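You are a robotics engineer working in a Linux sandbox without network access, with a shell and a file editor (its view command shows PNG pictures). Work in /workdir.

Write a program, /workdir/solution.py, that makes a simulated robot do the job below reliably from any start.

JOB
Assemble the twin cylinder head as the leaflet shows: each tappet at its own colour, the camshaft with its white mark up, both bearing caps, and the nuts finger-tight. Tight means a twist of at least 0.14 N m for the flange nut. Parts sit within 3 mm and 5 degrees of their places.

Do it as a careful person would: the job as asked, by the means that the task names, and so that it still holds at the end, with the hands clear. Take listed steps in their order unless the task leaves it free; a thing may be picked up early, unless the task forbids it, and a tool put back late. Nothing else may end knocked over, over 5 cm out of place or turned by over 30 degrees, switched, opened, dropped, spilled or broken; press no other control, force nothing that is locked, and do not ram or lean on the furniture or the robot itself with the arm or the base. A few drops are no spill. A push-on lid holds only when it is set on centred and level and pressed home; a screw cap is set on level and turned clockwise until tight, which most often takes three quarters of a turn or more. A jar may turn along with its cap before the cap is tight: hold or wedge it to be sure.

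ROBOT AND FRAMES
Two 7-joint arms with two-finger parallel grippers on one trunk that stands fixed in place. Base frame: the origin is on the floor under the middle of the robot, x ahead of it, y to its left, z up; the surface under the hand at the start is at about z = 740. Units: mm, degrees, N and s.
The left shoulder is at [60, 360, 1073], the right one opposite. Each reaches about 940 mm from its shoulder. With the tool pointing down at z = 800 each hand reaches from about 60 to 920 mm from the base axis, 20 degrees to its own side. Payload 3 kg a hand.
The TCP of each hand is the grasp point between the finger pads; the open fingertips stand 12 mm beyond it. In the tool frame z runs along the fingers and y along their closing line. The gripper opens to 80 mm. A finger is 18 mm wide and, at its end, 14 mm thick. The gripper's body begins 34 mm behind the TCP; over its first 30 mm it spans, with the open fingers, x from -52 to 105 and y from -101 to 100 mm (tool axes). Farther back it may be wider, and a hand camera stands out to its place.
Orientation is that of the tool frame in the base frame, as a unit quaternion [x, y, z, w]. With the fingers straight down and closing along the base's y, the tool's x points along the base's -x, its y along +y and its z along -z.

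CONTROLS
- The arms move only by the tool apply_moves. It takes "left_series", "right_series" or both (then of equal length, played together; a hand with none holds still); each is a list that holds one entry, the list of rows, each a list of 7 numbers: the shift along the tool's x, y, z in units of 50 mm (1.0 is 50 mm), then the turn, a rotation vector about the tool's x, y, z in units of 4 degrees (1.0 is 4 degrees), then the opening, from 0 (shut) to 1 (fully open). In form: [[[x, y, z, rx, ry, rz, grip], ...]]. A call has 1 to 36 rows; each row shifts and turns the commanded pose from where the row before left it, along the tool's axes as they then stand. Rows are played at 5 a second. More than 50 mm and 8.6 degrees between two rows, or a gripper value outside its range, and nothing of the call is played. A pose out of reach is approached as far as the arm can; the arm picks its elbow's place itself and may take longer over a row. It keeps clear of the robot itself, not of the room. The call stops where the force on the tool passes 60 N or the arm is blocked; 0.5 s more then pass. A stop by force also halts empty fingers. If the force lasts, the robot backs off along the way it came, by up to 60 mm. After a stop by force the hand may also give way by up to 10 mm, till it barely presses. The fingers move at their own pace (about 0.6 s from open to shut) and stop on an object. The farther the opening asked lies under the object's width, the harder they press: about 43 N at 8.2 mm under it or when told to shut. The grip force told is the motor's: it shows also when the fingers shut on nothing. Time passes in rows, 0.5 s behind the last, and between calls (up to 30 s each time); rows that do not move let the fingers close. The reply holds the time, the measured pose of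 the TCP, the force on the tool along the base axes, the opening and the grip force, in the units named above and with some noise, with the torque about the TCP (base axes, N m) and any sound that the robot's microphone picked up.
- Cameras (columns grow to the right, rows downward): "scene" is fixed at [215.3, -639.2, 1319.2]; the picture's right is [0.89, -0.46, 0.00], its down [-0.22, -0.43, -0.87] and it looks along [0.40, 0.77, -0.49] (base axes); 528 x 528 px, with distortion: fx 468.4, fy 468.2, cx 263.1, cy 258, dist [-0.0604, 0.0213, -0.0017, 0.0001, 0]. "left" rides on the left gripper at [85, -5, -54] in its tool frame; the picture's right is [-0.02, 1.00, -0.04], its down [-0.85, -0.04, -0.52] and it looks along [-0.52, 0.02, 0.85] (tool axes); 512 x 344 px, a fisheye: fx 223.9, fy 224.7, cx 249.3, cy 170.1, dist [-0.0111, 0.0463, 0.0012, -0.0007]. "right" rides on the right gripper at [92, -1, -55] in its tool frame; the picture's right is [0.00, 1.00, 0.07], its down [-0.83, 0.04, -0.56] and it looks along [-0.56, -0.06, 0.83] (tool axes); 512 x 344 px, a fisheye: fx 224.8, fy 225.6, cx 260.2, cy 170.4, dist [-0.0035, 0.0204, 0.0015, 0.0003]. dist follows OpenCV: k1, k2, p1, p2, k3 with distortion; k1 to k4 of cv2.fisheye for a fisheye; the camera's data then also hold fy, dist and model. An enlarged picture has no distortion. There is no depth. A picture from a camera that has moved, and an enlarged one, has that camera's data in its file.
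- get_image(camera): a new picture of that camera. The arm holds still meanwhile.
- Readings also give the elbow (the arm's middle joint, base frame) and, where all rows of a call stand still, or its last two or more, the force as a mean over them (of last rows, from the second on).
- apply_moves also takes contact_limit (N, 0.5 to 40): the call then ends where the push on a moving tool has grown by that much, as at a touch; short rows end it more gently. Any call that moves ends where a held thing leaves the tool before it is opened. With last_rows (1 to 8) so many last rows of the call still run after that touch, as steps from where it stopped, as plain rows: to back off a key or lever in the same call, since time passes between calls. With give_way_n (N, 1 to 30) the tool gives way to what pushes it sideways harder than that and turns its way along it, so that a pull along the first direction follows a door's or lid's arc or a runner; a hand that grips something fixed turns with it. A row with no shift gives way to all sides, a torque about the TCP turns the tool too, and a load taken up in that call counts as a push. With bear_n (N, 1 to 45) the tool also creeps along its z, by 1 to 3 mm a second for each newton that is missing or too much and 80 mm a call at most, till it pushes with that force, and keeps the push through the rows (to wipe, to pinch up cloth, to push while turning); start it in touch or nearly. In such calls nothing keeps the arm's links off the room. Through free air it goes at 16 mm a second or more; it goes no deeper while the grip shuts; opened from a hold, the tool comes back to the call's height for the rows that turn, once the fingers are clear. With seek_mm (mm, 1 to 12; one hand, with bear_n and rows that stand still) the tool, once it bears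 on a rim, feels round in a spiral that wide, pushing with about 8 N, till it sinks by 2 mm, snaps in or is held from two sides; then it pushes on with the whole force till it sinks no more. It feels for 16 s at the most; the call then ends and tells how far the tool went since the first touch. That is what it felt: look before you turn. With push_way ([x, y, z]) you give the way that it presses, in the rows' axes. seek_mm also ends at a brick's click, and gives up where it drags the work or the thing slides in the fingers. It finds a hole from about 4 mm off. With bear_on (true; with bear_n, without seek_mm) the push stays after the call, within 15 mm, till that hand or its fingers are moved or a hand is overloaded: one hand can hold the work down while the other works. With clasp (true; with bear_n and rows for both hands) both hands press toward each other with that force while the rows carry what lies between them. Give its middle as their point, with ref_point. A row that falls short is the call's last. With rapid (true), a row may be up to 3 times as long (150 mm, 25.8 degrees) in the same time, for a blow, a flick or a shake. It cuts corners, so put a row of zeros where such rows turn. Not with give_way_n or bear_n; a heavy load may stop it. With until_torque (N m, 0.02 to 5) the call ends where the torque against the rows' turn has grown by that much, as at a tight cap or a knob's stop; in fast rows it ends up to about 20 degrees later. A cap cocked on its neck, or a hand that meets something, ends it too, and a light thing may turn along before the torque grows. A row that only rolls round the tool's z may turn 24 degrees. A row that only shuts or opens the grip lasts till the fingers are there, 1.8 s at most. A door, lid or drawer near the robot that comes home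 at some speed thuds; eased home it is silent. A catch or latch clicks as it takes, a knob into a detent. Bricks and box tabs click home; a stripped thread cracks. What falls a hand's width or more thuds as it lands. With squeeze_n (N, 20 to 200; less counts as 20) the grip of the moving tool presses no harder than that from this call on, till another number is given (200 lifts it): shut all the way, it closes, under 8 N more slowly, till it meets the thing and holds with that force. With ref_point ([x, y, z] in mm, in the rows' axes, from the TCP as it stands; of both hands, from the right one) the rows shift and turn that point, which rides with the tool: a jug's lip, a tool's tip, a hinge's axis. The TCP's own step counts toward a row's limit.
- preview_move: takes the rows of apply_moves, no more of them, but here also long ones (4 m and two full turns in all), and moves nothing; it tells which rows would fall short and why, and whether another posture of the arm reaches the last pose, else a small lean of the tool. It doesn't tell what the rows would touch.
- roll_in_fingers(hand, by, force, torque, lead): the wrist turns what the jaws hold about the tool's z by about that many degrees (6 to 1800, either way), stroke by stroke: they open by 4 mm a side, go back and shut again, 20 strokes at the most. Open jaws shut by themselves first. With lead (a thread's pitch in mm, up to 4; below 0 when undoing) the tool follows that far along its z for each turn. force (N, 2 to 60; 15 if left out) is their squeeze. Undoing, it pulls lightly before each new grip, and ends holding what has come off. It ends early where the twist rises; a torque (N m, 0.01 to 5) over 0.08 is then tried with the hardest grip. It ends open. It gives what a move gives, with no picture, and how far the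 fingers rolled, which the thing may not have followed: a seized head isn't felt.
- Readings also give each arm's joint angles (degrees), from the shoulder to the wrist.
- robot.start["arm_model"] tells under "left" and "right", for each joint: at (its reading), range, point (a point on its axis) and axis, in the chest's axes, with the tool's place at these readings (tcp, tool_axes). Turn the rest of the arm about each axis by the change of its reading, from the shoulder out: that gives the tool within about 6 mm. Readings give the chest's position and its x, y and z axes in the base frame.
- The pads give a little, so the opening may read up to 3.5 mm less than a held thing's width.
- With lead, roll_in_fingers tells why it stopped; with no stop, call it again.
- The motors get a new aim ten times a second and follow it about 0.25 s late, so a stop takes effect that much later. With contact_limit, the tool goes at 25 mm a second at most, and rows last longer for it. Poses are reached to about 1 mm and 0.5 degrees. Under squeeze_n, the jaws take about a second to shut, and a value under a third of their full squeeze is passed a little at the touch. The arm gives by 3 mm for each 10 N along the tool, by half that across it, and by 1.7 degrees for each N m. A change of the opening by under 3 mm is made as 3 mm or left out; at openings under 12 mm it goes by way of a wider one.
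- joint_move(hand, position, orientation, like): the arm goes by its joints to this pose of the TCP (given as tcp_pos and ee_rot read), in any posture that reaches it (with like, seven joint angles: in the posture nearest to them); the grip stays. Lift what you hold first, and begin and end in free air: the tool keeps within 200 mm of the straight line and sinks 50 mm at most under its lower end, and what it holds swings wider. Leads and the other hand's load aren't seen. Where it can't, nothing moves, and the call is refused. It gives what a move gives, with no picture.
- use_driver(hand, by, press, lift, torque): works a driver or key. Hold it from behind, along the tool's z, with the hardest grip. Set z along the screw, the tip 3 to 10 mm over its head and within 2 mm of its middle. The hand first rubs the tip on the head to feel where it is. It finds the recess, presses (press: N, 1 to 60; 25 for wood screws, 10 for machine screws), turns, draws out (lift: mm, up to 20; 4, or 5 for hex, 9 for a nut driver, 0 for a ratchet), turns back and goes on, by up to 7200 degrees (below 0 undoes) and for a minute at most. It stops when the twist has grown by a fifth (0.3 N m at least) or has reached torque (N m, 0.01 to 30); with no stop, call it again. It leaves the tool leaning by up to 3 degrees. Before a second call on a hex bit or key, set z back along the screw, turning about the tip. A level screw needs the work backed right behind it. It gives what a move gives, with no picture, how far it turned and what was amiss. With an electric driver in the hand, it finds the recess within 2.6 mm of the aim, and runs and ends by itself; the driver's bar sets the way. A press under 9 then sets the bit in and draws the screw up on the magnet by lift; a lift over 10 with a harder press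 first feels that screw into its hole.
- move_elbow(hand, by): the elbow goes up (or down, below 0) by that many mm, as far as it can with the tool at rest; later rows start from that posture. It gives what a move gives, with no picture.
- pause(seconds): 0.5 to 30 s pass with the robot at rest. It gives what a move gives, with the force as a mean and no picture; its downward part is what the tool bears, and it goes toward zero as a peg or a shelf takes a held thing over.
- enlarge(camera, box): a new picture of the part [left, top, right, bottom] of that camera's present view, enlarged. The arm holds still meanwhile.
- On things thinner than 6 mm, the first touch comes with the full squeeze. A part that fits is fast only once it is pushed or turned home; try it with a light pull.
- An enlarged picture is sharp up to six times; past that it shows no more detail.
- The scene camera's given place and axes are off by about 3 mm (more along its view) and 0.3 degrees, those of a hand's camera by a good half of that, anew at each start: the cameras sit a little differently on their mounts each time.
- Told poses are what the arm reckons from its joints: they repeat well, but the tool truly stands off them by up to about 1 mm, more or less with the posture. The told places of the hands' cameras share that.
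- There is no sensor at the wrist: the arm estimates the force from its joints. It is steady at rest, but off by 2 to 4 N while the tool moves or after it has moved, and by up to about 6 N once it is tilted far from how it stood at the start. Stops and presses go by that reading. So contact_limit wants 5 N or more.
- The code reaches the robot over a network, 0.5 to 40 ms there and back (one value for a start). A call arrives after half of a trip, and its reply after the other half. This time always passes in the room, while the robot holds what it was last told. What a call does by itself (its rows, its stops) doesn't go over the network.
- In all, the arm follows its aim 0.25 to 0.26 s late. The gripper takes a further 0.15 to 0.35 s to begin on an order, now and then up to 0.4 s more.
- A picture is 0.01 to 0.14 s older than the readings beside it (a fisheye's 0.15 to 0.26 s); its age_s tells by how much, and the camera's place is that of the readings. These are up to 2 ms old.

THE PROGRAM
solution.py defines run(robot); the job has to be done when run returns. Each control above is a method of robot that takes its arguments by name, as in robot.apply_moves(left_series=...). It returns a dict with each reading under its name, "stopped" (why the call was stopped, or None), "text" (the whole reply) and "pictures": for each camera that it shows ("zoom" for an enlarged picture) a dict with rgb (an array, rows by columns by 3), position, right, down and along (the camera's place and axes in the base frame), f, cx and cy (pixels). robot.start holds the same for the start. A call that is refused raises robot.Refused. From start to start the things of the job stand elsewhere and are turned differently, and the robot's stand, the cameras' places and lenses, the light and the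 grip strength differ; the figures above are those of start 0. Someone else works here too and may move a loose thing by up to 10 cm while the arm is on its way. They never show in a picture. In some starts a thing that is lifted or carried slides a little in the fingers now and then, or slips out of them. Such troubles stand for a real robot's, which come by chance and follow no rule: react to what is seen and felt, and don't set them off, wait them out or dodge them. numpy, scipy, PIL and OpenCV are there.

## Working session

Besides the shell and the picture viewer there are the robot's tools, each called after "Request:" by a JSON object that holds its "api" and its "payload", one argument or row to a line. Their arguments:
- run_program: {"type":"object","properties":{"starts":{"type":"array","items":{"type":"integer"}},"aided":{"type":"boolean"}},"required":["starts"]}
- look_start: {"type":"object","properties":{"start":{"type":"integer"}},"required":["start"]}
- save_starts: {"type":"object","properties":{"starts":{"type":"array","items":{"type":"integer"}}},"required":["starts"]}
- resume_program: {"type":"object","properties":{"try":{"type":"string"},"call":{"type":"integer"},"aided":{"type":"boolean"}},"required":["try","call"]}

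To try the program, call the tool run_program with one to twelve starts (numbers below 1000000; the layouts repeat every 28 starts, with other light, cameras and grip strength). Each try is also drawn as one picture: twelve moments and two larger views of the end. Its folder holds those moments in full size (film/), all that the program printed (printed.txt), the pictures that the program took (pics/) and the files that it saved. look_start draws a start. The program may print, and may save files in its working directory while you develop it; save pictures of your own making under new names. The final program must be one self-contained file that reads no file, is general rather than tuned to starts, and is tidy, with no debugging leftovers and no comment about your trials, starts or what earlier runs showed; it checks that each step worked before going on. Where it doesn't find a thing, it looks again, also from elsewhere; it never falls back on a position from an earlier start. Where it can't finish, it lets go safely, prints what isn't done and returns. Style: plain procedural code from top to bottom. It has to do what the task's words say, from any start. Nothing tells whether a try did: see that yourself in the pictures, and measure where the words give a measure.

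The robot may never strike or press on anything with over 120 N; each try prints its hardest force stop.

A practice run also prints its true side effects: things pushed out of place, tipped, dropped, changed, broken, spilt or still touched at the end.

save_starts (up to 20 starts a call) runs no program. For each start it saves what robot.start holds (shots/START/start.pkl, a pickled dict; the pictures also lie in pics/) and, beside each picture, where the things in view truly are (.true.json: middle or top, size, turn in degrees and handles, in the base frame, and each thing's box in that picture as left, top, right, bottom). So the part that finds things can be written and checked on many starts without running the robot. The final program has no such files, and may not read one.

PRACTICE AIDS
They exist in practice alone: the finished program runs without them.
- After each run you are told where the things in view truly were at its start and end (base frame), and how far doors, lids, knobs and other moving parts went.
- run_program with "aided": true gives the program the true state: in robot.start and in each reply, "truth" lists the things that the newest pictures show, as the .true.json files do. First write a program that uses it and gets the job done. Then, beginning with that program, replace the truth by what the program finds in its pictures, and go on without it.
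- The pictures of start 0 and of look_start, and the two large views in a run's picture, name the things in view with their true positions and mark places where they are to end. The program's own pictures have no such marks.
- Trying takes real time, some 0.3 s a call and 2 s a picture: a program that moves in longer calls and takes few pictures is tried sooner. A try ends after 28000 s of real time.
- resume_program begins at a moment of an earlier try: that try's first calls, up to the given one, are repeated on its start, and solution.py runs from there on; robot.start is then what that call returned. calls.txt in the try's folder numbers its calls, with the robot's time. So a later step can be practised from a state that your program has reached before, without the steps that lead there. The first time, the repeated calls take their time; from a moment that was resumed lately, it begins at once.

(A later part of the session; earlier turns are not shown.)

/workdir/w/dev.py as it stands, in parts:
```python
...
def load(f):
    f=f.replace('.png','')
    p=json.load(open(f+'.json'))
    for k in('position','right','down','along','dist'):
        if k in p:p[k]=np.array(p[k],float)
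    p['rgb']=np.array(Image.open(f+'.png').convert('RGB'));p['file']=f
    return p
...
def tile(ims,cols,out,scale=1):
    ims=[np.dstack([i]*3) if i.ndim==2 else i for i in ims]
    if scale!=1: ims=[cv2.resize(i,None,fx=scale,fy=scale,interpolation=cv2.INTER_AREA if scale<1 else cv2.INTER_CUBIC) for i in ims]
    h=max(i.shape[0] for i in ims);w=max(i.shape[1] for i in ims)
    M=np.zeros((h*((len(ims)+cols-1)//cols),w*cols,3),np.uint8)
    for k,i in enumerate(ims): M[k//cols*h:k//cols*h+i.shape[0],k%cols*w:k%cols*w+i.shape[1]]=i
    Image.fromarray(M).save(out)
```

Request:
{"api": "run_program", "payload": {
  "starts": [0,1,2,3,4,5,6,7,8,9,10,11],
  "aided": true
}}

```text
start 0: the program ran to its end; ended at 295 s after 223 calls; force stops 0; side effects: none; picture: runs/011_start0/film.png
truly, at the start (base frame, mm): red tappet middle [542.0, 429.0, 754.0], turned 46.0 degrees; yellow tappet middle [489.0, 509.0, 754.0], turned -53.0 degrees; green tappet middle [624.0, 403.0, 754.0], turned 122.0 degrees; blue tappet middle [566.0, 330.0, 754.0], turned -146.0 degrees; camshaft middle [493.0, 134.0, 775.0], turned -95.0 degrees; bearing cap middle [656.0, -123.0, 750.0], turned -148.0 degrees; bearing cap middle [662.0, -261.0, 750.0], turned 98.0 degrees; flange nut middle [445.0, -126.0, 748.0], turned -157.0 degrees; flange nut middle [449.0, -187.0, 748.0], turned 12.0 degrees; flange nut middle [512.0, -41.0, 748.0], turned 15.0 degrees; flange nut middle [547.0, -198.0, 748.0], turned 101.0 degrees
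truly, at the end (base frame, mm): red tappet middle [542.0, 428.0, 754.0], turned 45.0 degrees; yellow tappet middle [489.0, 509.0, 754.0], turned -53.0 degrees; green tappet middle [623.0, 403.0, 754.0], turned 122.0 degrees; blue tappet middle [565.0, 331.0, 754.0], turned -146.0 degrees; camshaft middle [493.0, 137.0, 775.0], turned -95.0 degrees; bearing cap middle [657.0, -122.0, 750.0], turned -148.0 degrees; bearing cap middle [661.0, -261.0, 750.0], turned 97.0 degrees; flange nut middle [445.0, -125.0, 748.0], turned -157.0 degrees; flange nut middle [449.0, -187.0, 748.0], turned 12.0 degrees; flange nut middle [513.0, -41.0, 748.0], turned 15.0 degrees; flange nut middle [547.0, -197.0, 748.0], turned 102.0 degrees

start 1: the program ran to its end; ended at 268 s after 211 calls; force stops 0; side effects: none; picture: runs/011_start1/film.png
truly, at the start (base frame, mm): red tappet middle [436.0, 366.0, 745.0], turned 84.0 degrees; yellow tappet middle [673.0, 397.0, 745.0], turned -89.0 degrees; green tappet middle [400.0, 323.0, 745.0], turned -118.0 degrees; blue tappet middle [545.0, 350.0, 745.0], turned 39.0 degrees; camshaft middle [512.0, 112.0, 765.0], turned -79.0 degrees; bearing cap middle [792.0, -85.0, 741.0], turned 174.0 degrees; bearing cap middle [783.0, -209.0, 741.0], turned 175.0 degrees; flange nut middle [612.0, -113.0, 739.0], turned 25.0 degrees; flange nut middle [640.0, -161.0, 739.0], turned -3.0 degrees; flange nut middle [625.0, -81.0, 739.0], turned 162.0 degrees; flange nut middle [687.0, -242.0, 739.0], turned -168.0 degrees
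truly, at the end (base frame, mm): red tappet middle [435.0, 366.0, 745.0], turned 85.0 degrees; green tappet middle [400.0, 323.0, 745.0], turned -118.0 degrees; blue tappet middle [546.0, 267.0, 745.0], turned 38.0 degrees; camshaft middle [512.0, 111.0, 765.0], turned -79.0 degrees; bearing cap middle [792.0, -85.0, 741.0], turned 174.0 degrees; bearing cap middle [783.0, -210.0, 741.0], turned 175.0 degrees; flange nut middle [613.0, -113.0, 739.0], turned 25.0 degrees; flange nut middle [640.0, -161.0, 739.0], turned -4.0 degrees; flange nut middle [625.0, -81.0, 739.0], turned 162.0 degrees; flange nut middle [688.0, -243.0, 739.0], turned -168.0 degrees
t=104.3 left to [400. 323. 760.] err [0.2 0.  0.3] rot [-0.02  0.23  0.02] F [-0.5, 0.0, 0.2] gap 28.1 59.9 stop stopped in row 3 (left hand): the force on the tool changed by as much as was asked; the commanded pose now lies on the row's line, as far along as the tool got
t=120.7 left to [543.1 260.  947. ] err [-0.7 19.4  0. ] rot [-0.08 -0.35 -0.22] F [0.0, -0.3, -0.6] gap 16.8 0.0 stop stopped in row 8 (left hand): the held thing left the tool; the commanded pose is now the measured one
EVENT blue tappet leg 3 h 187 d [ -2.5  -3.1 184.9] yaw -1.0 tilt 3 gap 28.4 16.8 ['heard: thud', 'stopped in row 8 (left hand): the held thing left the tool; the commanded pose is now the measured one']
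   now [([546.0, 267.0, 745.0], 38.0, 0)] from [545. 350. 745.] 0.0

start 2: the program ran to its end; ended at 262 s after 200 calls; force stops 2, the hardest at 291 N; side effects: none; picture: runs/011_start2/film.png
truly, at the start (base frame, mm): red tappet middle [608.0, 292.0, 751.0], turned 65.0 degrees; yellow tappet middle [556.0, 342.0, 751.0], turned -142.0 degrees; green tappet middle [446.0, 369.0, 751.0], turned -105.0 degrees; blue tappet middle [532.0, 195.0, 751.0], turned 31.0 degrees; camshaft middle [407.0, 30.0, 758.0], turned 92.0 degrees; bearing cap middle [625.0, -283.0, 747.0], turned -50.0 degrees; bearing cap middle [559.0, -389.0, 747.0], turned -94.0 degrees; flange nut middle [378.0, -185.0, 746.0], turned 95.0 degrees; flange nut middle [392.0, -376.0, 746.0], turned -54.0 degrees; flange nut middle [601.0, -225.0, 746.0], turned -11.0 degrees; flange nut middle [369.0, -248.0, 746.0], turned 164.0 degrees
truly, at the end (base frame, mm): red tappet middle [608.0, 292.0, 751.0], turned 65.0 degrees; yellow tappet middle [556.0, 342.0, 751.0], turned -143.0 degrees; green tappet middle [447.0, 368.0, 751.0], turned -105.0 degrees; blue tappet middle [532.0, 195.0, 751.0], turned 31.0 degrees; camshaft middle [407.0, 30.0, 758.0], turned 92.0 degrees; bearing cap middle [625.0, -283.0, 747.0], turned -50.0 degrees; bearing cap middle [560.0, -389.0, 747.0], turned -94.0 degrees; flange nut middle [378.0, -184.0, 746.0], turned 96.0 degrees; flange nut middle [392.0, -375.0, 746.0], turned -54.0 degrees; flange nut middle [601.0, -225.0, 746.0], turned -11.0 degrees; flange nut middle [369.0, -247.0, 746.0], turned 164.0 degrees
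t=53.8 left to [608. 292. 954.] err [-2.9 -1.6 -1.4] rot [ 0.23  0.23 -0.51] F [-1.2, -1.2, -1.9] gap 50.0 0.1 stop None
t=228.3 right to [ 601. -225.  806.] err [-0.2 -0.8 38.2] rot [ 0.46 -0.04  0.22] F [1.4, -0.9, 0.0] gap 50.4 0.0 stop stopped in row 5 (right hand): the force on the tool passed its limit at 159 N (the readings are from after the stop); the commanded pose is now the measured one
t=229.6 right to [ 601. -225.  754.] err [ 1.4 -0.7 87.6] rot [ 1.67 -0.62  0.56] F [-2.1, -2.4, 6.2] gap 50.4 0.1 stop stopped in row 2 (right hand): the force on the tool changed by as much as was asked; the commanded pose now lies on the row's line, as far along as the tool got
t=233.3 right to [ 601. -225.  794.] err [ 2.5 -2.8 15.2] rot [ 4.43 -1.81  1.01] F [-0.1, -3.5, 1.9] gap 1.2 0.1 stop stopped in row 2 (right hand): the force on the tool passed its limit at 291 N (the readings are from after the stop); the commanded pose is now the measured one
EVENT flange nut leg 0 h 55 d [  0.8   2.3 -32.2] yaw 0.0 tilt 0 gap 0.0 1.2 ['stops so far: 2, the hardest at 291 N', 'stopped in row 2 (right hand): the force on the tool passed its limit at 291 N (the readings are from after the stop); the commanded pose is now the measured one']
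   now [([378.0, -184.0, 746.0], 96.0, 0), ([392.0, -375.0, 746.0], -54.0, 0), ([601.0, -225.0, 746.0], -11.0, 0), ([369.0, -248.0, 746.0], 164.0, 0)] from [ 601. -225.  746.] 0.0

start 3: the program ran to its end; ended at 246 s after 190 calls; force stops 0; side effects: none; picture: runs/011_start3/film.png
truly, at the start (base frame, mm): red tappet middle [534.0, 418.0, 759.0], turned 35.0 degrees; yellow tappet middle [618.0, 474.0, 759.0], turned 137.0 degrees; green tappet middle [634.0, 417.0, 759.0], turned 78.0 degrees; blue tappet middle [593.0, 548.0, 759.0], turned 109.0 degrees; camshaft middle [550.0, 166.0, 777.0], turned -90.0 degrees; bearing cap middle [697.0, -41.0, 755.0], turned -74.0 degrees; bearing cap middle [571.0, -40.0, 755.0], turned -158.0 degrees; flange nut middle [705.0, -123.0, 753.0], turned -14.0 degrees; flange nut middle [621.0, -178.0, 753.0], turned 26.0 degrees; flange nut middle [619.0, -48.0, 753.0], turned 49.0 degrees; flange nut middle [745.0, -159.0, 753.0], turned 112.0 degrees
truly, at the end (base frame, mm): red tappet middle [559.0, 322.0, 759.0], turned 31.0 degrees; yellow tappet middle [618.0, 475.0, 759.0], turned 136.0 degrees; green tappet middle [633.0, 418.0, 759.0], turned 79.0 degrees; blue tappet middle [593.0, 548.0, 759.0], turned 109.0 degrees; camshaft middle [550.0, 166.0, 777.0], turned -90.0 degrees; bearing cap middle [697.0, -41.0, 755.0], turned -74.0 degrees; bearing cap middle [571.0, -40.0, 755.0], turned -158.0 degrees; flange nut middle [705.0, -122.0, 753.0], turned -14.0 degrees; flange nut middle [621.0, -177.0, 753.0], turned 26.0 degrees; flange nut middle [619.0, -48.0, 753.0], turned 49.0 degrees; flange nut middle [745.0, -160.0, 753.0], turned 112.0 degrees; leaflet middle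 [970.0, -18.0, 870.0], turned -96.0 degrees; cam lube tub middle [1126.0, -280.0, 800.0], turned -72.0 degrees
MOVED red tappet [534. 418. 759.] ([555.0, 338.0, 759.0], 32.0, 0)

start 4: the program ran to its end; ended at 237 s after 185 calls; force stops 0; side effects: none; picture: runs/011_start4/film.png
truly, at the start (base frame, mm): red tappet middle [446.0, 315.0, 748.0], turned -48.0 degrees; yellow tappet middle [399.0, 47.0, 748.0], turned 114.0 degrees; green tappet middle [511.0, 170.0, 748.0], turned -72.0 degrees; blue tappet middle [440.0, 173.0, 748.0], turned 15.0 degrees; camshaft middle [338.0, -19.0, 769.0], turned -95.0 degrees; bearing cap middle [648.0, -156.0, 744.0], turned -168.0 degrees; bearing cap middle [578.0, -307.0, 744.0], turned 167.0 degrees; flange nut middle [412.0, -253.0, 742.0], turned 57.0 degrees; flange nut middle [430.0, -299.0, 742.0], turned 140.0 degrees; flange nut middle [331.0, -304.0, 742.0], turned 34.0 degrees; flange nut middle [482.0, -328.0, 742.0], turned 178.0 degrees; leaflet middle [808.0, -228.0, 869.0], turned -102.0 degrees
truly, at the end (base frame, mm): red tappet middle [416.0, 259.0, 748.0], turned -11.0 degrees; yellow tappet middle [399.0, 47.0, 748.0], turned 114.0 degrees; green tappet middle [511.0, 170.0, 748.0], turned -72.0 degrees; blue tappet middle [440.0, 173.0, 748.0], turned 15.0 degrees; camshaft middle [338.0, -19.0, 769.0], turned -95.0 degrees; bearing cap middle [648.0, -156.0, 744.0], turned -168.0 degrees; bearing cap middle [577.0, -307.0, 744.0], turned 167.0 degrees; flange nut middle [412.0, -253.0, 742.0], turned 57.0 degrees; flange nut middle [429.0, -299.0, 742.0], turned 129.0 degrees; flange nut middle [330.0, -305.0, 742.0], turned 34.0 degrees; flange nut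 middle [485.0, -361.0, 743.0], turned 86.0 degrees; leaflet middle [808.0, -228.0, 869.0], turned -102.0 degrees
t=66.8 left to [446. 315. 950.] err [ 0.1  0.6 -0.5] rot [-0.22  0.24 -0.27] F [0.5, 1.0, 1.2] gap 0.0 45.9 stop stopped in row 4 (left hand): the held thing left the tool; the commanded pose is now the measured one
EVENT red tappet leg 4 h 186 d [ 19.2 -43.6 180.4] yaw 35.0 tilt 159 gap 29.3 0.0 ['heard: thud', 'stopped in row 4 (left hand): the held thing left the tool; the commanded pose is now the measured one']
   now [([416.0, 259.0, 748.0], -11.0, 180)] from [446. 315. 748.] 0.0
t=117.6 right to [338. -19. 810.] err [-2.8  0.  -1.1] rot [-0.17 -0.15  0.06] F [-0.6, 1.3, -8.9] gap 29.3 60.2 stop None
EVENT flange nut leg 5 h 30 d [-0.7 -0.1  0.3] yaw -11.0 tilt 1 gap 14.1 13.7 []
   now [([412.0, -253.0, 742.0], 57.0, 0), ([430.0, -299.0, 772.0], 129.0, 1), ([331.0, -304.0, 742.0], 34.0, 0), ([482.0, -328.0, 742.0], 178.0, 0)] from [ 430. -299.  742.] 13.7
t=231.7 right to [ 482. -328.  950.] err [-0.7 -0.2  0.3] rot [ 0.    0.11 -0.06] F [0.3, 0.7, -1.8] gap 0.0 44.5 stop stopped in row 4 (right hand): the held thing left the tool; the commanded pose is now the measured one
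EVENT flange nut leg 4 h 199 d [ -4.9 -30.7 198.3] yaw -91.0 tilt 100 gap 14.1 0.0 ['heard: thud', 'stopped in row 4 (right hand): the held thing left the tool; the commanded pose is now the measured one']
   now [([412.0, -253.0, 742.0], 57.0, 0), ([429.0, -299.0, 742.0], 129.0, 0), ([330.0, -305.0, 742.0], 34.0, 0), ([485.0, -361.0, 743.0], 86.0, 101)] from [ 482. -328.  742.] 0.0

start 5: the program ran to its end; ended at 232 s after 187 calls; force stops 0; side effects: none; picture: runs/011_start5/film.png
truly, at the start (base frame, mm): red tappet middle [500.0, 197.0, 745.0], turned -166.0 degrees; yellow tappet middle [624.0, 120.0, 745.0], turned -79.0 degrees; green tappet middle [570.0, 198.0, 745.0], turned 159.0 degrees; blue tappet middle [379.0, 214.0, 745.0], turned 101.0 degrees; camshaft middle [399.0, -58.0, 767.0], turned -97.0 degrees; bearing cap middle [574.0, -330.0, 741.0], turned 150.0 degrees; bearing cap middle [495.0, -452.0, 741.0], turned -35.0 degrees; flange nut middle [433.0, -193.0, 739.0], turned 155.0 degrees; flange nut middle [309.0, -325.0, 739.0], turned 114.0 degrees; flange nut middle [330.0, -246.0, 739.0], turned -23.0 degrees; flange nut middle [379.0, -264.0, 739.0], turned 177.0 degrees
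truly, at the end (base frame, mm): red tappet middle [501.0, 284.0, 745.0], turned -165.0 degrees; yellow tappet middle [624.0, 120.0, 745.0], turned -79.0 degrees; green tappet middle [559.0, 297.0, 748.0], turned -109.0 degrees; blue tappet middle [379.0, 213.0, 745.0], turned 100.0 degrees; camshaft middle [399.0, -58.0, 767.0], turned -97.0 degrees; bearing cap middle [574.0, -331.0, 741.0], turned 150.0 degrees; bearing cap middle [495.0, -452.0, 741.0], turned -35.0 degrees; flange nut middle [433.0, -193.0, 739.0], turned 155.0 degrees; flange nut middle [309.0, -325.0, 739.0], turned 114.0 degrees; flange nut middle [330.0, -246.0, 739.0], turned -23.0 degrees; flange nut middle [379.0, -264.0, 739.0], turned 177.0 degrees
eft hand): the held thing left the tool; the commanded pose is now the measured one
EVENT green tappet leg 2 h 186 d [ 28.8   6.4 182.7] yaw -332.0 tilt 84 gap 30.8 0.0 ['heard: thud', 'stopped in row 4 (left hand): the held thing left the tool; the commanded pose is now the measured one']
   now [([559.0, 297.0, 748.0], -109.0, 90)] from [570. 198. 745.] 0.0
EVENT camshaft leg 4 h 180 d [ 0.2 -0.2  1. ] yaw 0.0 tilt 5 gap 30.4 30.0 []
   now [([398.0, -58.0, 945.0], -97.0, 5)] from [399. -58. 767.] 30.0
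EVENT bearing cap leg 4 h 194 d [0.4 0.1 2.6] yaw 0.0 tilt 0 gap 20.8 20.8 []
   now [([574.0, -331.0, 741.0], 150.0, 0), ([495.0, -452.0, 932.0], -35.0, 0)] from [ 495. -452.  741.] 20.8
t=179.1 right to [ 495. -452.  947.] err [-0.7  1.3 -3.3] rot [-0.2  -0.11 -0.23] F [0.7, 0.4, -1.5] gap 49.8 0.1 stop None
t=188.0 right to [ 309. -325.  799.] err [  0.7   0.3 148.1] rot [-0.11  0.12 -0.07] F [-0.7, -0.4, 0.1] gap 49.8 0.0 stop None
t=188.8 right to [ 309. -325.  748.] err [  0.6   0.3 198.6] rot [-0.22  0.13 -0.07] F [-0.1, 0.9, -0.1] gap 49.8 0.2 stop None
t=191.3 right to [ 309. -325.  788.] err [  0.6   0.3 158.5] rot [-0.22  0.13 -0.07] F [-0.1, 0.8, -0.3] gap 0.0 36.9 stop None
t=192.7 right to [ 296.5 -235.9  947. ] err [ 12.6 -86.1  -0.4] rot [-0.22  0.13 -0.07] F [0.0, 0.2, -0.3] gap 0.0 36.5 stop None
EVENT flange nut leg 2 h 199 d [-0.8 -2.6  0.1] yaw 0.0 tilt 0 gap 0.0 0.0 []
   now [([433.0, -193.0, 739.0], 155.0, 0), ([309.0, -325.0, 739.0], 114.0, 0), ([330.0, -246.0, 739.0], -23.0, 0), ([379.0, -264.0, 739.0], 177.0, 0)] from [ 309. -325.  739.] 0.0
t=197.5 right to [ 309. -325.  947.] err [ 0.1  3.1 -0.4] rot [-0.22  0.13 -0.07] F [0.0, 0.3, -0.3] gap 50.4 0.1 stop None
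t=200.9 right to [ 330. -246.  799.] err [ 0.9 -0.4  9.3] rot [0.27 0.18 0.16] F [-0.8, 0.2, 0.3] gap 50.4 0.1 stop None
t=201.6 right to [ 330. -246.  748.] err [ 0.6 -0.4 59.2] rot [0.16 0.2  0.16] F [-0.4, 0.1, 0.6] gap 50.4 0.1 stop None
EVENT flange nut leg 0 h 40 d [ -0.7  -0.4 -19.2] yaw 0.0 tilt 0 gap 0.0 0.0 []
   now [([433.0, -193.0, 739.0], 155.0, 0), ([309.0, -325.0, 739.0], 114.0, 0), ([330.0, -246.0, 739.0], -23.0, 0), ([379.0, -264.0, 739.0], 177.0, 0)] from [ 330. -246.  739.] 0.0
t=209.7 right to [ 330. -246.  947.] err [ 1.000e-01 -1.000e-01 -1.524e+02] rot [-0.09 -0.45  0.16] F [-0.9, -0.4, -0.9] gap 49.8 0.1 stop None
t=210.7 right to [ 379. -264.  947.] err [ -45.    16.5 -138.1] rot [ -0.12  -0.11 -18.43] F [-0.3, 0.2, -0.8] gap 49.8 0.0 stop None

start 6: the program ran to its end; ended at 250 s after 195 calls; force stops 0; side effects: none; picture: runs/011_start6/film.png
truly, at the start (base frame, mm): red tappet middle [780.0, -272.0, 752.0], turned 90.0 degrees; yellow tappet middle [569.0, -9.0, 752.0], turned 68.0 degrees; green tappet middle [791.0, -195.0, 752.0], turned 70.0 degrees; blue tappet middle [644.0, -62.0, 752.0], turned -143.0 degrees; camshaft middle [469.0, -277.0, 772.0], turned -121.0 degrees; bearing cap middle [398.0, -475.0, 748.0], turned -78.0 degrees; bearing cap middle [469.0, -644.0, 748.0], turned -102.0 degrees; flange nut middle [297.0, -478.0, 746.0], turned -70.0 degrees; flange nut middle [291.0, -588.0, 746.0], turned -98.0 degrees; flange nut middle [544.0, -589.0, 746.0], turned 43.0 degrees; flange nut middle [469.0, -605.0, 746.0], turned -55.0 degrees
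truly, at the end (base frame, mm): red tappet middle [780.0, -272.0, 752.0], turned 90.0 degrees; yellow tappet middle [568.0, -9.0, 752.0], turned 68.0 degrees; green tappet middle [791.0, -195.0, 752.0], turned 71.0 degrees; blue tappet middle [644.0, -62.0, 752.0], turned -143.0 degrees; camshaft middle [469.0, -277.0, 772.0], turned -121.0 degrees; bearing cap middle [398.0, -475.0, 748.0], turned -78.0 degrees; bearing cap middle [490.0, -629.0, 748.0], turned -103.0 degrees; flange nut middle [298.0, -478.0, 746.0], turned -69.0 degrees; flange nut middle [291.0, -587.0, 746.0], turned -98.0 degrees; flange nut middle [544.0, -589.0, 746.0], turned 43.0 degrees; flange nut middle [468.0, -603.0, 746.0], turned -58.0 degrees; leaflet middle [878.0, -545.0, 871.0], turned -108.0 degrees
t=169.9 right to [ 469. -644.  759.] err [ 1.1 -0.9  6. ] rot [ 0.56 -0.17  0.07] F [-0.3, -0.3, 1.1] gap 49.8 0.1 stop stopped in row 4 (right hand): the force on the tool changed by as much as was asked; the commanded pose now lies on the row's line, as far along as the tool got
t=182.9 right to [ 469. -644.  759.] err [ 0.  -0.1  6.6] rot [-0.1   0.13 -0.29] F [-0.2, -0.8, 0.7] gap 19.4 38.8 stop stopped in row 3 (right hand): the force on the tool changed by as much as was asked; the commanded pose now lies on the row's line, as far along as the tool got
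t=206.4 right to [ 297. -478.  755.] err [-0.6 -0.3  0.7] rot [-0.07  0.47  0.02] F [0.2, -0.5, 1.5] gap 14.1 39.0 stop stopped in row 3 (right hand): the force on the tool changed by as much as was asked; the commanded pose now lies on the row's line, as far along as the tool got
t=241.8 right to [ 469. -605.  755.] err [-0.1 -0.1 13.5] rot [-0.46  0.37 -0.03] F [0.2, -0.8, 2.7] gap 50.2 0.4 stop stopped in row 4 (right hand): the force on the tool changed by as much as was asked; the commanded pose now lies on the row's line, as far along as the tool got
EVENT flange nut leg 0 h 40 d [-0.5  0.7 25.5] yaw 0.0 tilt 0 gap 0.0 0.0 []
   now [([298.0, -478.0, 746.0], -69.0, 0), ([291.0, -587.0, 746.0], -98.0, 0), ([544.0, -589.0, 746.0], 43.0, 0), ([468.0, -603.0, 746.0], -58.0, 0)] from [ 469. -605.  746.] 0.0

start 7: the program ran to its end; ended at 279 s after 215 calls; force stops 0; side effects: none; picture: runs/011_start7/film.png
truly, at the start (base frame, mm): red tappet middle [747.0, 303.0, 744.0], turned -12.0 degrees; yellow tappet middle [664.0, 363.0, 744.0], turned -150.0 degrees; green tappet middle [587.0, 248.0, 744.0], turned 165.0 degrees; blue tappet middle [520.0, 221.0, 744.0], turned -64.0 degrees; camshaft middle [544.0, 23.0, 766.0], turned -95.0 degrees; bearing cap middle [782.0, -264.0, 740.0], turned 121.0 degrees; bearing cap middle [528.0, -358.0, 740.0], turned 116.0 degrees; flange nut middle [498.0, -235.0, 738.0], turned 77.0 degrees; flange nut middle [609.0, -405.0, 738.0], turned 87.0 degrees; flange nut middle [671.0, -278.0, 738.0], turned 99.0 degrees; flange nut middle [622.0, -340.0, 738.0], turned 107.0 degrees
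truly, at the end (base frame, mm): red tappet middle [746.0, 303.0, 744.0], turned -11.0 degrees; yellow tappet middle [663.0, 363.0, 744.0], turned -149.0 degrees; green tappet middle [586.0, 247.0, 744.0], turned 165.0 degrees; blue tappet middle [521.0, 220.0, 744.0], turned -64.0 degrees; camshaft middle [544.0, 23.0, 766.0], turned -95.0 degrees; bearing cap middle [782.0, -265.0, 740.0], turned 121.0 degrees; bearing cap middle [527.0, -359.0, 740.0], turned 117.0 degrees; flange nut middle [497.0, -236.0, 738.0], turned 77.0 degrees; flange nut middle [609.0, -404.0, 738.0], turned 87.0 degrees; flange nut middle [672.0, -279.0, 738.0], turned 99.0 degrees; flange nut middle [622.0, -341.0, 738.0], turned 108.0 degrees
t=145.2 right to [ 782. -264.  945.] err [ 1.6 -1.9  1.8] rot [ 0.33  0.09 -0.4 ] F [0.9, -0.1, -0.9] gap 49.9 0.0 stop None

start 8: the program ran to its end; ended at 265 s after 196 calls; force stops 0; side effects: none; picture: runs/011_start8/film.png
truly, at the start (base frame, mm): red tappet middle [474.0, 258.0, 754.0], turned 104.0 degrees; yellow tappet middle [588.0, 324.0, 754.0], turned -106.0 degrees; green tappet middle [499.0, 339.0, 754.0], turned 94.0 degrees; blue tappet middle [344.0, 280.0, 754.0], turned 0.0 degrees; camshaft middle [406.0, 125.0, 773.0], turned -87.0 degrees; bearing cap middle [587.0, -67.0, 750.0], turned -21.0 degrees; bearing cap middle [588.0, -208.0, 750.0], turned -109.0 degrees; flange nut middle [364.0, -3.0, 748.0], turned 176.0 degrees; flange nut middle [566.0, -317.0, 748.0], turned 138.0 degrees; flange nut middle [466.0, -26.0, 748.0], turned -102.0 degrees; flange nut middle [420.0, -94.0, 748.0], turned -108.0 degrees; leaflet middle [833.0, 115.0, 874.0], turned -100.0 degrees
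truly, at the end (base frame, mm): red tappet middle [475.0, 258.0, 754.0], turned 103.0 degrees; yellow tappet middle [588.0, 324.0, 754.0], turned -106.0 degrees; green tappet middle [499.0, 339.0, 754.0], turned 94.0 degrees; blue tappet middle [343.0, 280.0, 754.0], turned 0.0 degrees; camshaft middle [406.0, 125.0, 773.0], turned -87.0 degrees; bearing cap middle [587.0, -67.0, 750.0], turned -22.0 degrees; bearing cap middle [588.0, -208.0, 750.0], turned -109.0 degrees; flange nut middle [364.0, -3.0, 748.0], turned 177.0 degrees; flange nut middle [567.0, -316.0, 748.0], turned 138.0 degrees; flange nut middle [466.0, -26.0, 748.0], turned -102.0 degrees; flange nut middle [420.0, -94.0, 748.0], turned -108.0 degrees

start 9: the program ran to its end; ended at 297 s after 216 calls; force stops 0; side effects: none; picture: runs/011_start9/film.png
truly, at the start (base frame, mm): red tappet middle [656.0, 565.0, 746.0], turned 36.0 degrees; yellow tappet middle [557.0, 436.0, 746.0], turned 13.0 degrees; green tappet middle [423.0, 512.0, 746.0], turned -14.0 degrees; blue tappet middle [410.0, 453.0, 746.0], turned 158.0 degrees; camshaft middle [503.0, 235.0, 765.0], turned -77.0 degrees; bearing cap middle [609.0, 81.0, 742.0], turned 15.0 degrees; bearing cap middle [712.0, -12.0, 742.0], turned 84.0 degrees; flange nut middle [482.0, 60.0, 740.0], turned -150.0 degrees; flange nut middle [512.0, -3.0, 740.0], turned -131.0 degrees; flange nut middle [580.0, -19.0, 740.0], turned -35.0 degrees; flange nut middle [525.0, -144.0, 740.0], turned -124.0 degrees
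truly, at the end (base frame, mm): red tappet middle [655.0, 565.0, 746.0], turned 37.0 degrees; yellow tappet middle [557.0, 436.0, 746.0], turned 13.0 degrees; green tappet middle [422.0, 511.0, 746.0], turned -14.0 degrees; blue tappet middle [410.0, 453.0, 746.0], turned 158.0 degrees; camshaft middle [503.0, 235.0, 765.0], turned -77.0 degrees; bearing cap middle [610.0, 81.0, 742.0], turned 14.0 degrees; bearing cap middle [712.0, -13.0, 742.0], turned 84.0 degrees; flange nut middle [483.0, 60.0, 740.0], turned -136.0 degrees; flange nut middle [511.0, -3.0, 740.0], turned -131.0 degrees; flange nut middle [580.0, -19.0, 740.0], turned -35.0 degrees; flange nut middle [524.0, -145.0, 740.0], turned -124.0 degrees
t=172.6 right to [712. -12. 948.] err [ 1.3 -2.7  1.9] rot [-0.13 -0.22 -0.31] F [0.4, -0.8, -1.0] gap 49.9 0.0 stop None
EVENT flange nut leg 1 h 200 d [-0.4  0.7 -0.4] yaw 14.0 tilt 1 gap 13.6 13.2 []
   now [([482.0, 60.0, 939.0], -136.0, 1), ([512.0, -3.0, 740.0], -131.0, 0), ([580.0, -19.0, 740.0], -35.0, 0), ([525.0, -144.0, 740.0], -124.0, 0)] from [482.  60. 740.] 13.2

start 10: the program ran to its end; ended at 274 s after 204 calls; force stops 0; side effects: none; picture: runs/011_start10/film.png
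truly, at the start (base frame, mm): red tappet middle [554.0, 349.0, 744.0], turned 35.0 degrees; yellow tappet middle [450.0, 335.0, 744.0], turned 22.0 degrees; green tappet middle [649.0, 387.0, 744.0], turned -120.0 degrees; blue tappet middle [485.0, 430.0, 744.0], turned -36.0 degrees; camshaft middle [550.0, 158.0, 764.0], turned -76.0 degrees; bearing cap middle [668.0, -9.0, 741.0], turned -172.0 degrees; bearing cap middle [815.0, -201.0, 741.0], turned 5.0 degrees; flange nut middle [721.0, -155.0, 739.0], turned -148.0 degrees; flange nut middle [547.0, -78.0, 739.0], turned 61.0 degrees; flange nut middle [522.0, 12.0, 739.0], turned -77.0 degrees; flange nut middle [677.0, -117.0, 739.0], turned -107.0 degrees
truly, at the end (base frame, mm): red tappet middle [582.0, 296.0, 746.0], turned 64.0 degrees; yellow tappet middle [451.0, 335.0, 744.0], turned 22.0 degrees; green tappet middle [649.0, 387.0, 744.0], turned -120.0 degrees; blue tappet middle [486.0, 430.0, 744.0], turned -34.0 degrees; camshaft middle [550.0, 159.0, 764.0], turned -76.0 degrees; bearing cap middle [668.0, -10.0, 741.0], turned -172.0 degrees; bearing cap middle [815.0, -201.0, 741.0], turned 6.0 degrees; flange nut middle [721.0, -155.0, 739.0], turned -147.0 degrees; flange nut middle [547.0, -78.0, 739.0], turned 61.0 degrees; flange nut middle [522.0, 12.0, 739.0], turned -78.0 degrees; flange nut middle [686.0, -206.0, 739.0], turned -102.0 degrees
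t=60.3 left to [552. 259. 947.] err [ 0.  25.1 -0.2] rot [ 0.24 -0.09  0.01] F [2.2, 1.4, 1.3] gap 0.0 32.3 stop stopped in row 7 (left hand): the held thing left the tool; the commanded pose is now the measured one
EVENT red tappet leg 3 h 188 d [-30.2   5.9 185.1] yaw 28.0 tilt 88 gap 27.5 0.0 ['heard: thud', 'stopped in row 7 (left hand): the held thing left the tool; the commanded pose is now the measured one']
   now [([582.0, 296.0, 746.0], 64.0, 90)] from [554. 349. 744.] 0.0
EVENT blue tappet leg 1 h 188 d [-0.2 -0.1  0.1] yaw 3.0 tilt 0 gap 27.7 27.7 []
   now [([485.0, 430.0, 931.0], -33.0, 0)] from [485. 430. 744.] 27.7
t=242.1 left to [522.  12. 947.] err [-3.  -0.5  0.2] rot [ 0.17  0.19 -0.44] F [0.6, 0.7, 0.1] gap 49.8 0.1 stop None
t=265.8 left to [ 330.  522. 1120.] err [ 3.2  0.2 -0.7] rot [-0.34  0.11 -0.34] F [0.5, -0.8, 2.1] gap 80.0 0.1 stop None
t=270.1 right to [ 677. -117.  947.] err [ 2.3 -1.1  3.2] rot [ 0.01 -0.11 -0.03] F [-0.6, 2.2, -1.0] gap 49.6 0.0 stop None
MOVED flange nut [ 677. -117.  739.] ([721.0, -155.0, 739.0], -147.0, 0)

start 11: the program ran to its end; ended at 277 s after 203 calls; force stops 0; side effects: none; picture: runs/011_start11/film.png
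truly, at the start (base frame, mm): red tappet middle [524.0, 570.0, 747.0], turned -78.0 degrees; yellow tappet middle [467.0, 392.0, 747.0], turned 48.0 degrees; green tappet middle [391.0, 526.0, 747.0], turned -149.0 degrees; blue tappet middle [299.0, 614.0, 747.0], turned 173.0 degrees; camshaft middle [424.0, 245.0, 766.0], turned -77.0 degrees; bearing cap middle [684.0, 93.0, 743.0], turned 41.0 degrees; bearing cap middle [747.0, 4.0, 743.0], turned -27.0 degrees; flange nut middle [491.0, 32.0, 742.0], turned -33.0 degrees; flange nut middle [442.0, -23.0, 742.0], turned 64.0 degrees; flange nut middle [494.0, 162.0, 742.0], turned -95.0 degrees; flange nut middle [613.0, -12.0, 742.0], turned 63.0 degrees; leaflet middle [809.0, 333.0, 866.0], turned -74.0 degrees
truly, at the end (base frame, mm): red tappet middle [524.0, 570.0, 747.0], turned -78.0 degrees; yellow tappet middle [499.0, 440.0, 749.0], turned -33.0 degrees; green tappet middle [391.0, 525.0, 747.0], turned -149.0 degrees; blue tappet middle [301.0, 614.0, 747.0], turned 173.0 degrees; camshaft middle [424.0, 244.0, 766.0], turned -77.0 degrees; bearing cap middle [684.0, 93.0, 743.0], turned 41.0 degrees; bearing cap middle [747.0, 3.0, 743.0], turned -27.0 degrees; flange nut middle [490.0, 32.0, 742.0], turned -43.0 degrees; flange nut middle [443.0, -24.0, 742.0], turned 63.0 degrees; flange nut middle [494.0, 162.0, 742.0], turned -95.0 degrees; flange nut middle [613.0, -12.0, 742.0], turned 64.0 degrees; leaflet middle [809.0, 333.0, 866.0], turned -74.0 degrees
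t=79.0 left to [467. 392. 950.] err [-1.2 -0.5 -4.7] rot [-0.21 -0.14 -0.03] F [-1.0, -1.8, -0.9] gap 0.0 37.7 stop stopped in row 6 (left hand): the held thing left the tool; the commanded pose is now the measured one
EVENT yellow tappet leg 1 h 184 d [-43.4  40.2 182.4] yaw -81.0 tilt 90 gap 26.2 0.0 ['heard: thud', 'stopped in row 6 (left hand): the held thing left the tool; the commanded pose is now the measured one']
   now [([499.0, 440.0, 749.0], -33.0, 90)] from [467. 392. 747.] 0.0
EVENT bearing cap leg 2 h 195 d [-0.  -0.2  2.2] yaw 0.0 tilt 0 gap 18.0 18.0 []
   now [([684.0, 93.0, 743.0], 41.0, 0), ([788.0, 83.0, 937.0], -27.0, 0)] from [747.   4. 743.] 18.0
EVENT flange nut leg 1 h 200 d [-0.2  0.1  0.3] yaw -10.0 tilt 0 gap 12.8 12.6 []
   now [([490.0, 31.0, 941.0], -43.0, 0), ([442.0, -23.0, 742.0], 64.0, 0), ([494.0, 162.0, 742.0], -95.0, 0), ([613.0, -12.0, 742.0], 63.0, 0)] from [491.  32. 742.] 12.6
```

```bash
cd /workdir; cat >> w/dev.py <<'E'
def logged(run,pat=''):
    L=json.load(open(run+'/log.json'));F=sorted(f for f in glob.glob(run+'/pics/*.png') if '/000_' not in f)
    out=[]
    for l,f in zip(L,F):
        if l['tag'].startswith(pat) if not pat.endswith('$') else l['tag']==pat[:-1]:
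            p=load(f);p.update(l);out.append(p)
    assert len(L)==len(F),(len(L),len(F))
    return out
E
cat > w/t3.py <<'E'
from dev import *
ims=[];im2=[]
for s in range(12):
    r=f'runs/011_start{s}'
    P=logged(r,'surveyz');ims+=[P[1 if s%2 else 2]['rgb']]
    if s in(0,4,8):
        P=logged(r,'fingers');im2+=[P[0]['rgb'],P[3]['rgb']]
tile(ims,4,'w/m.png',.92);tile(im2[::2]+im2[1::2],3,'w/m2.png')
E
python3 w/t3.py; du -sh runs; df -h /workdir | tail -1
```

```text
338M	runs
/dev/vda        252G  1.8G   80G   3% /
```

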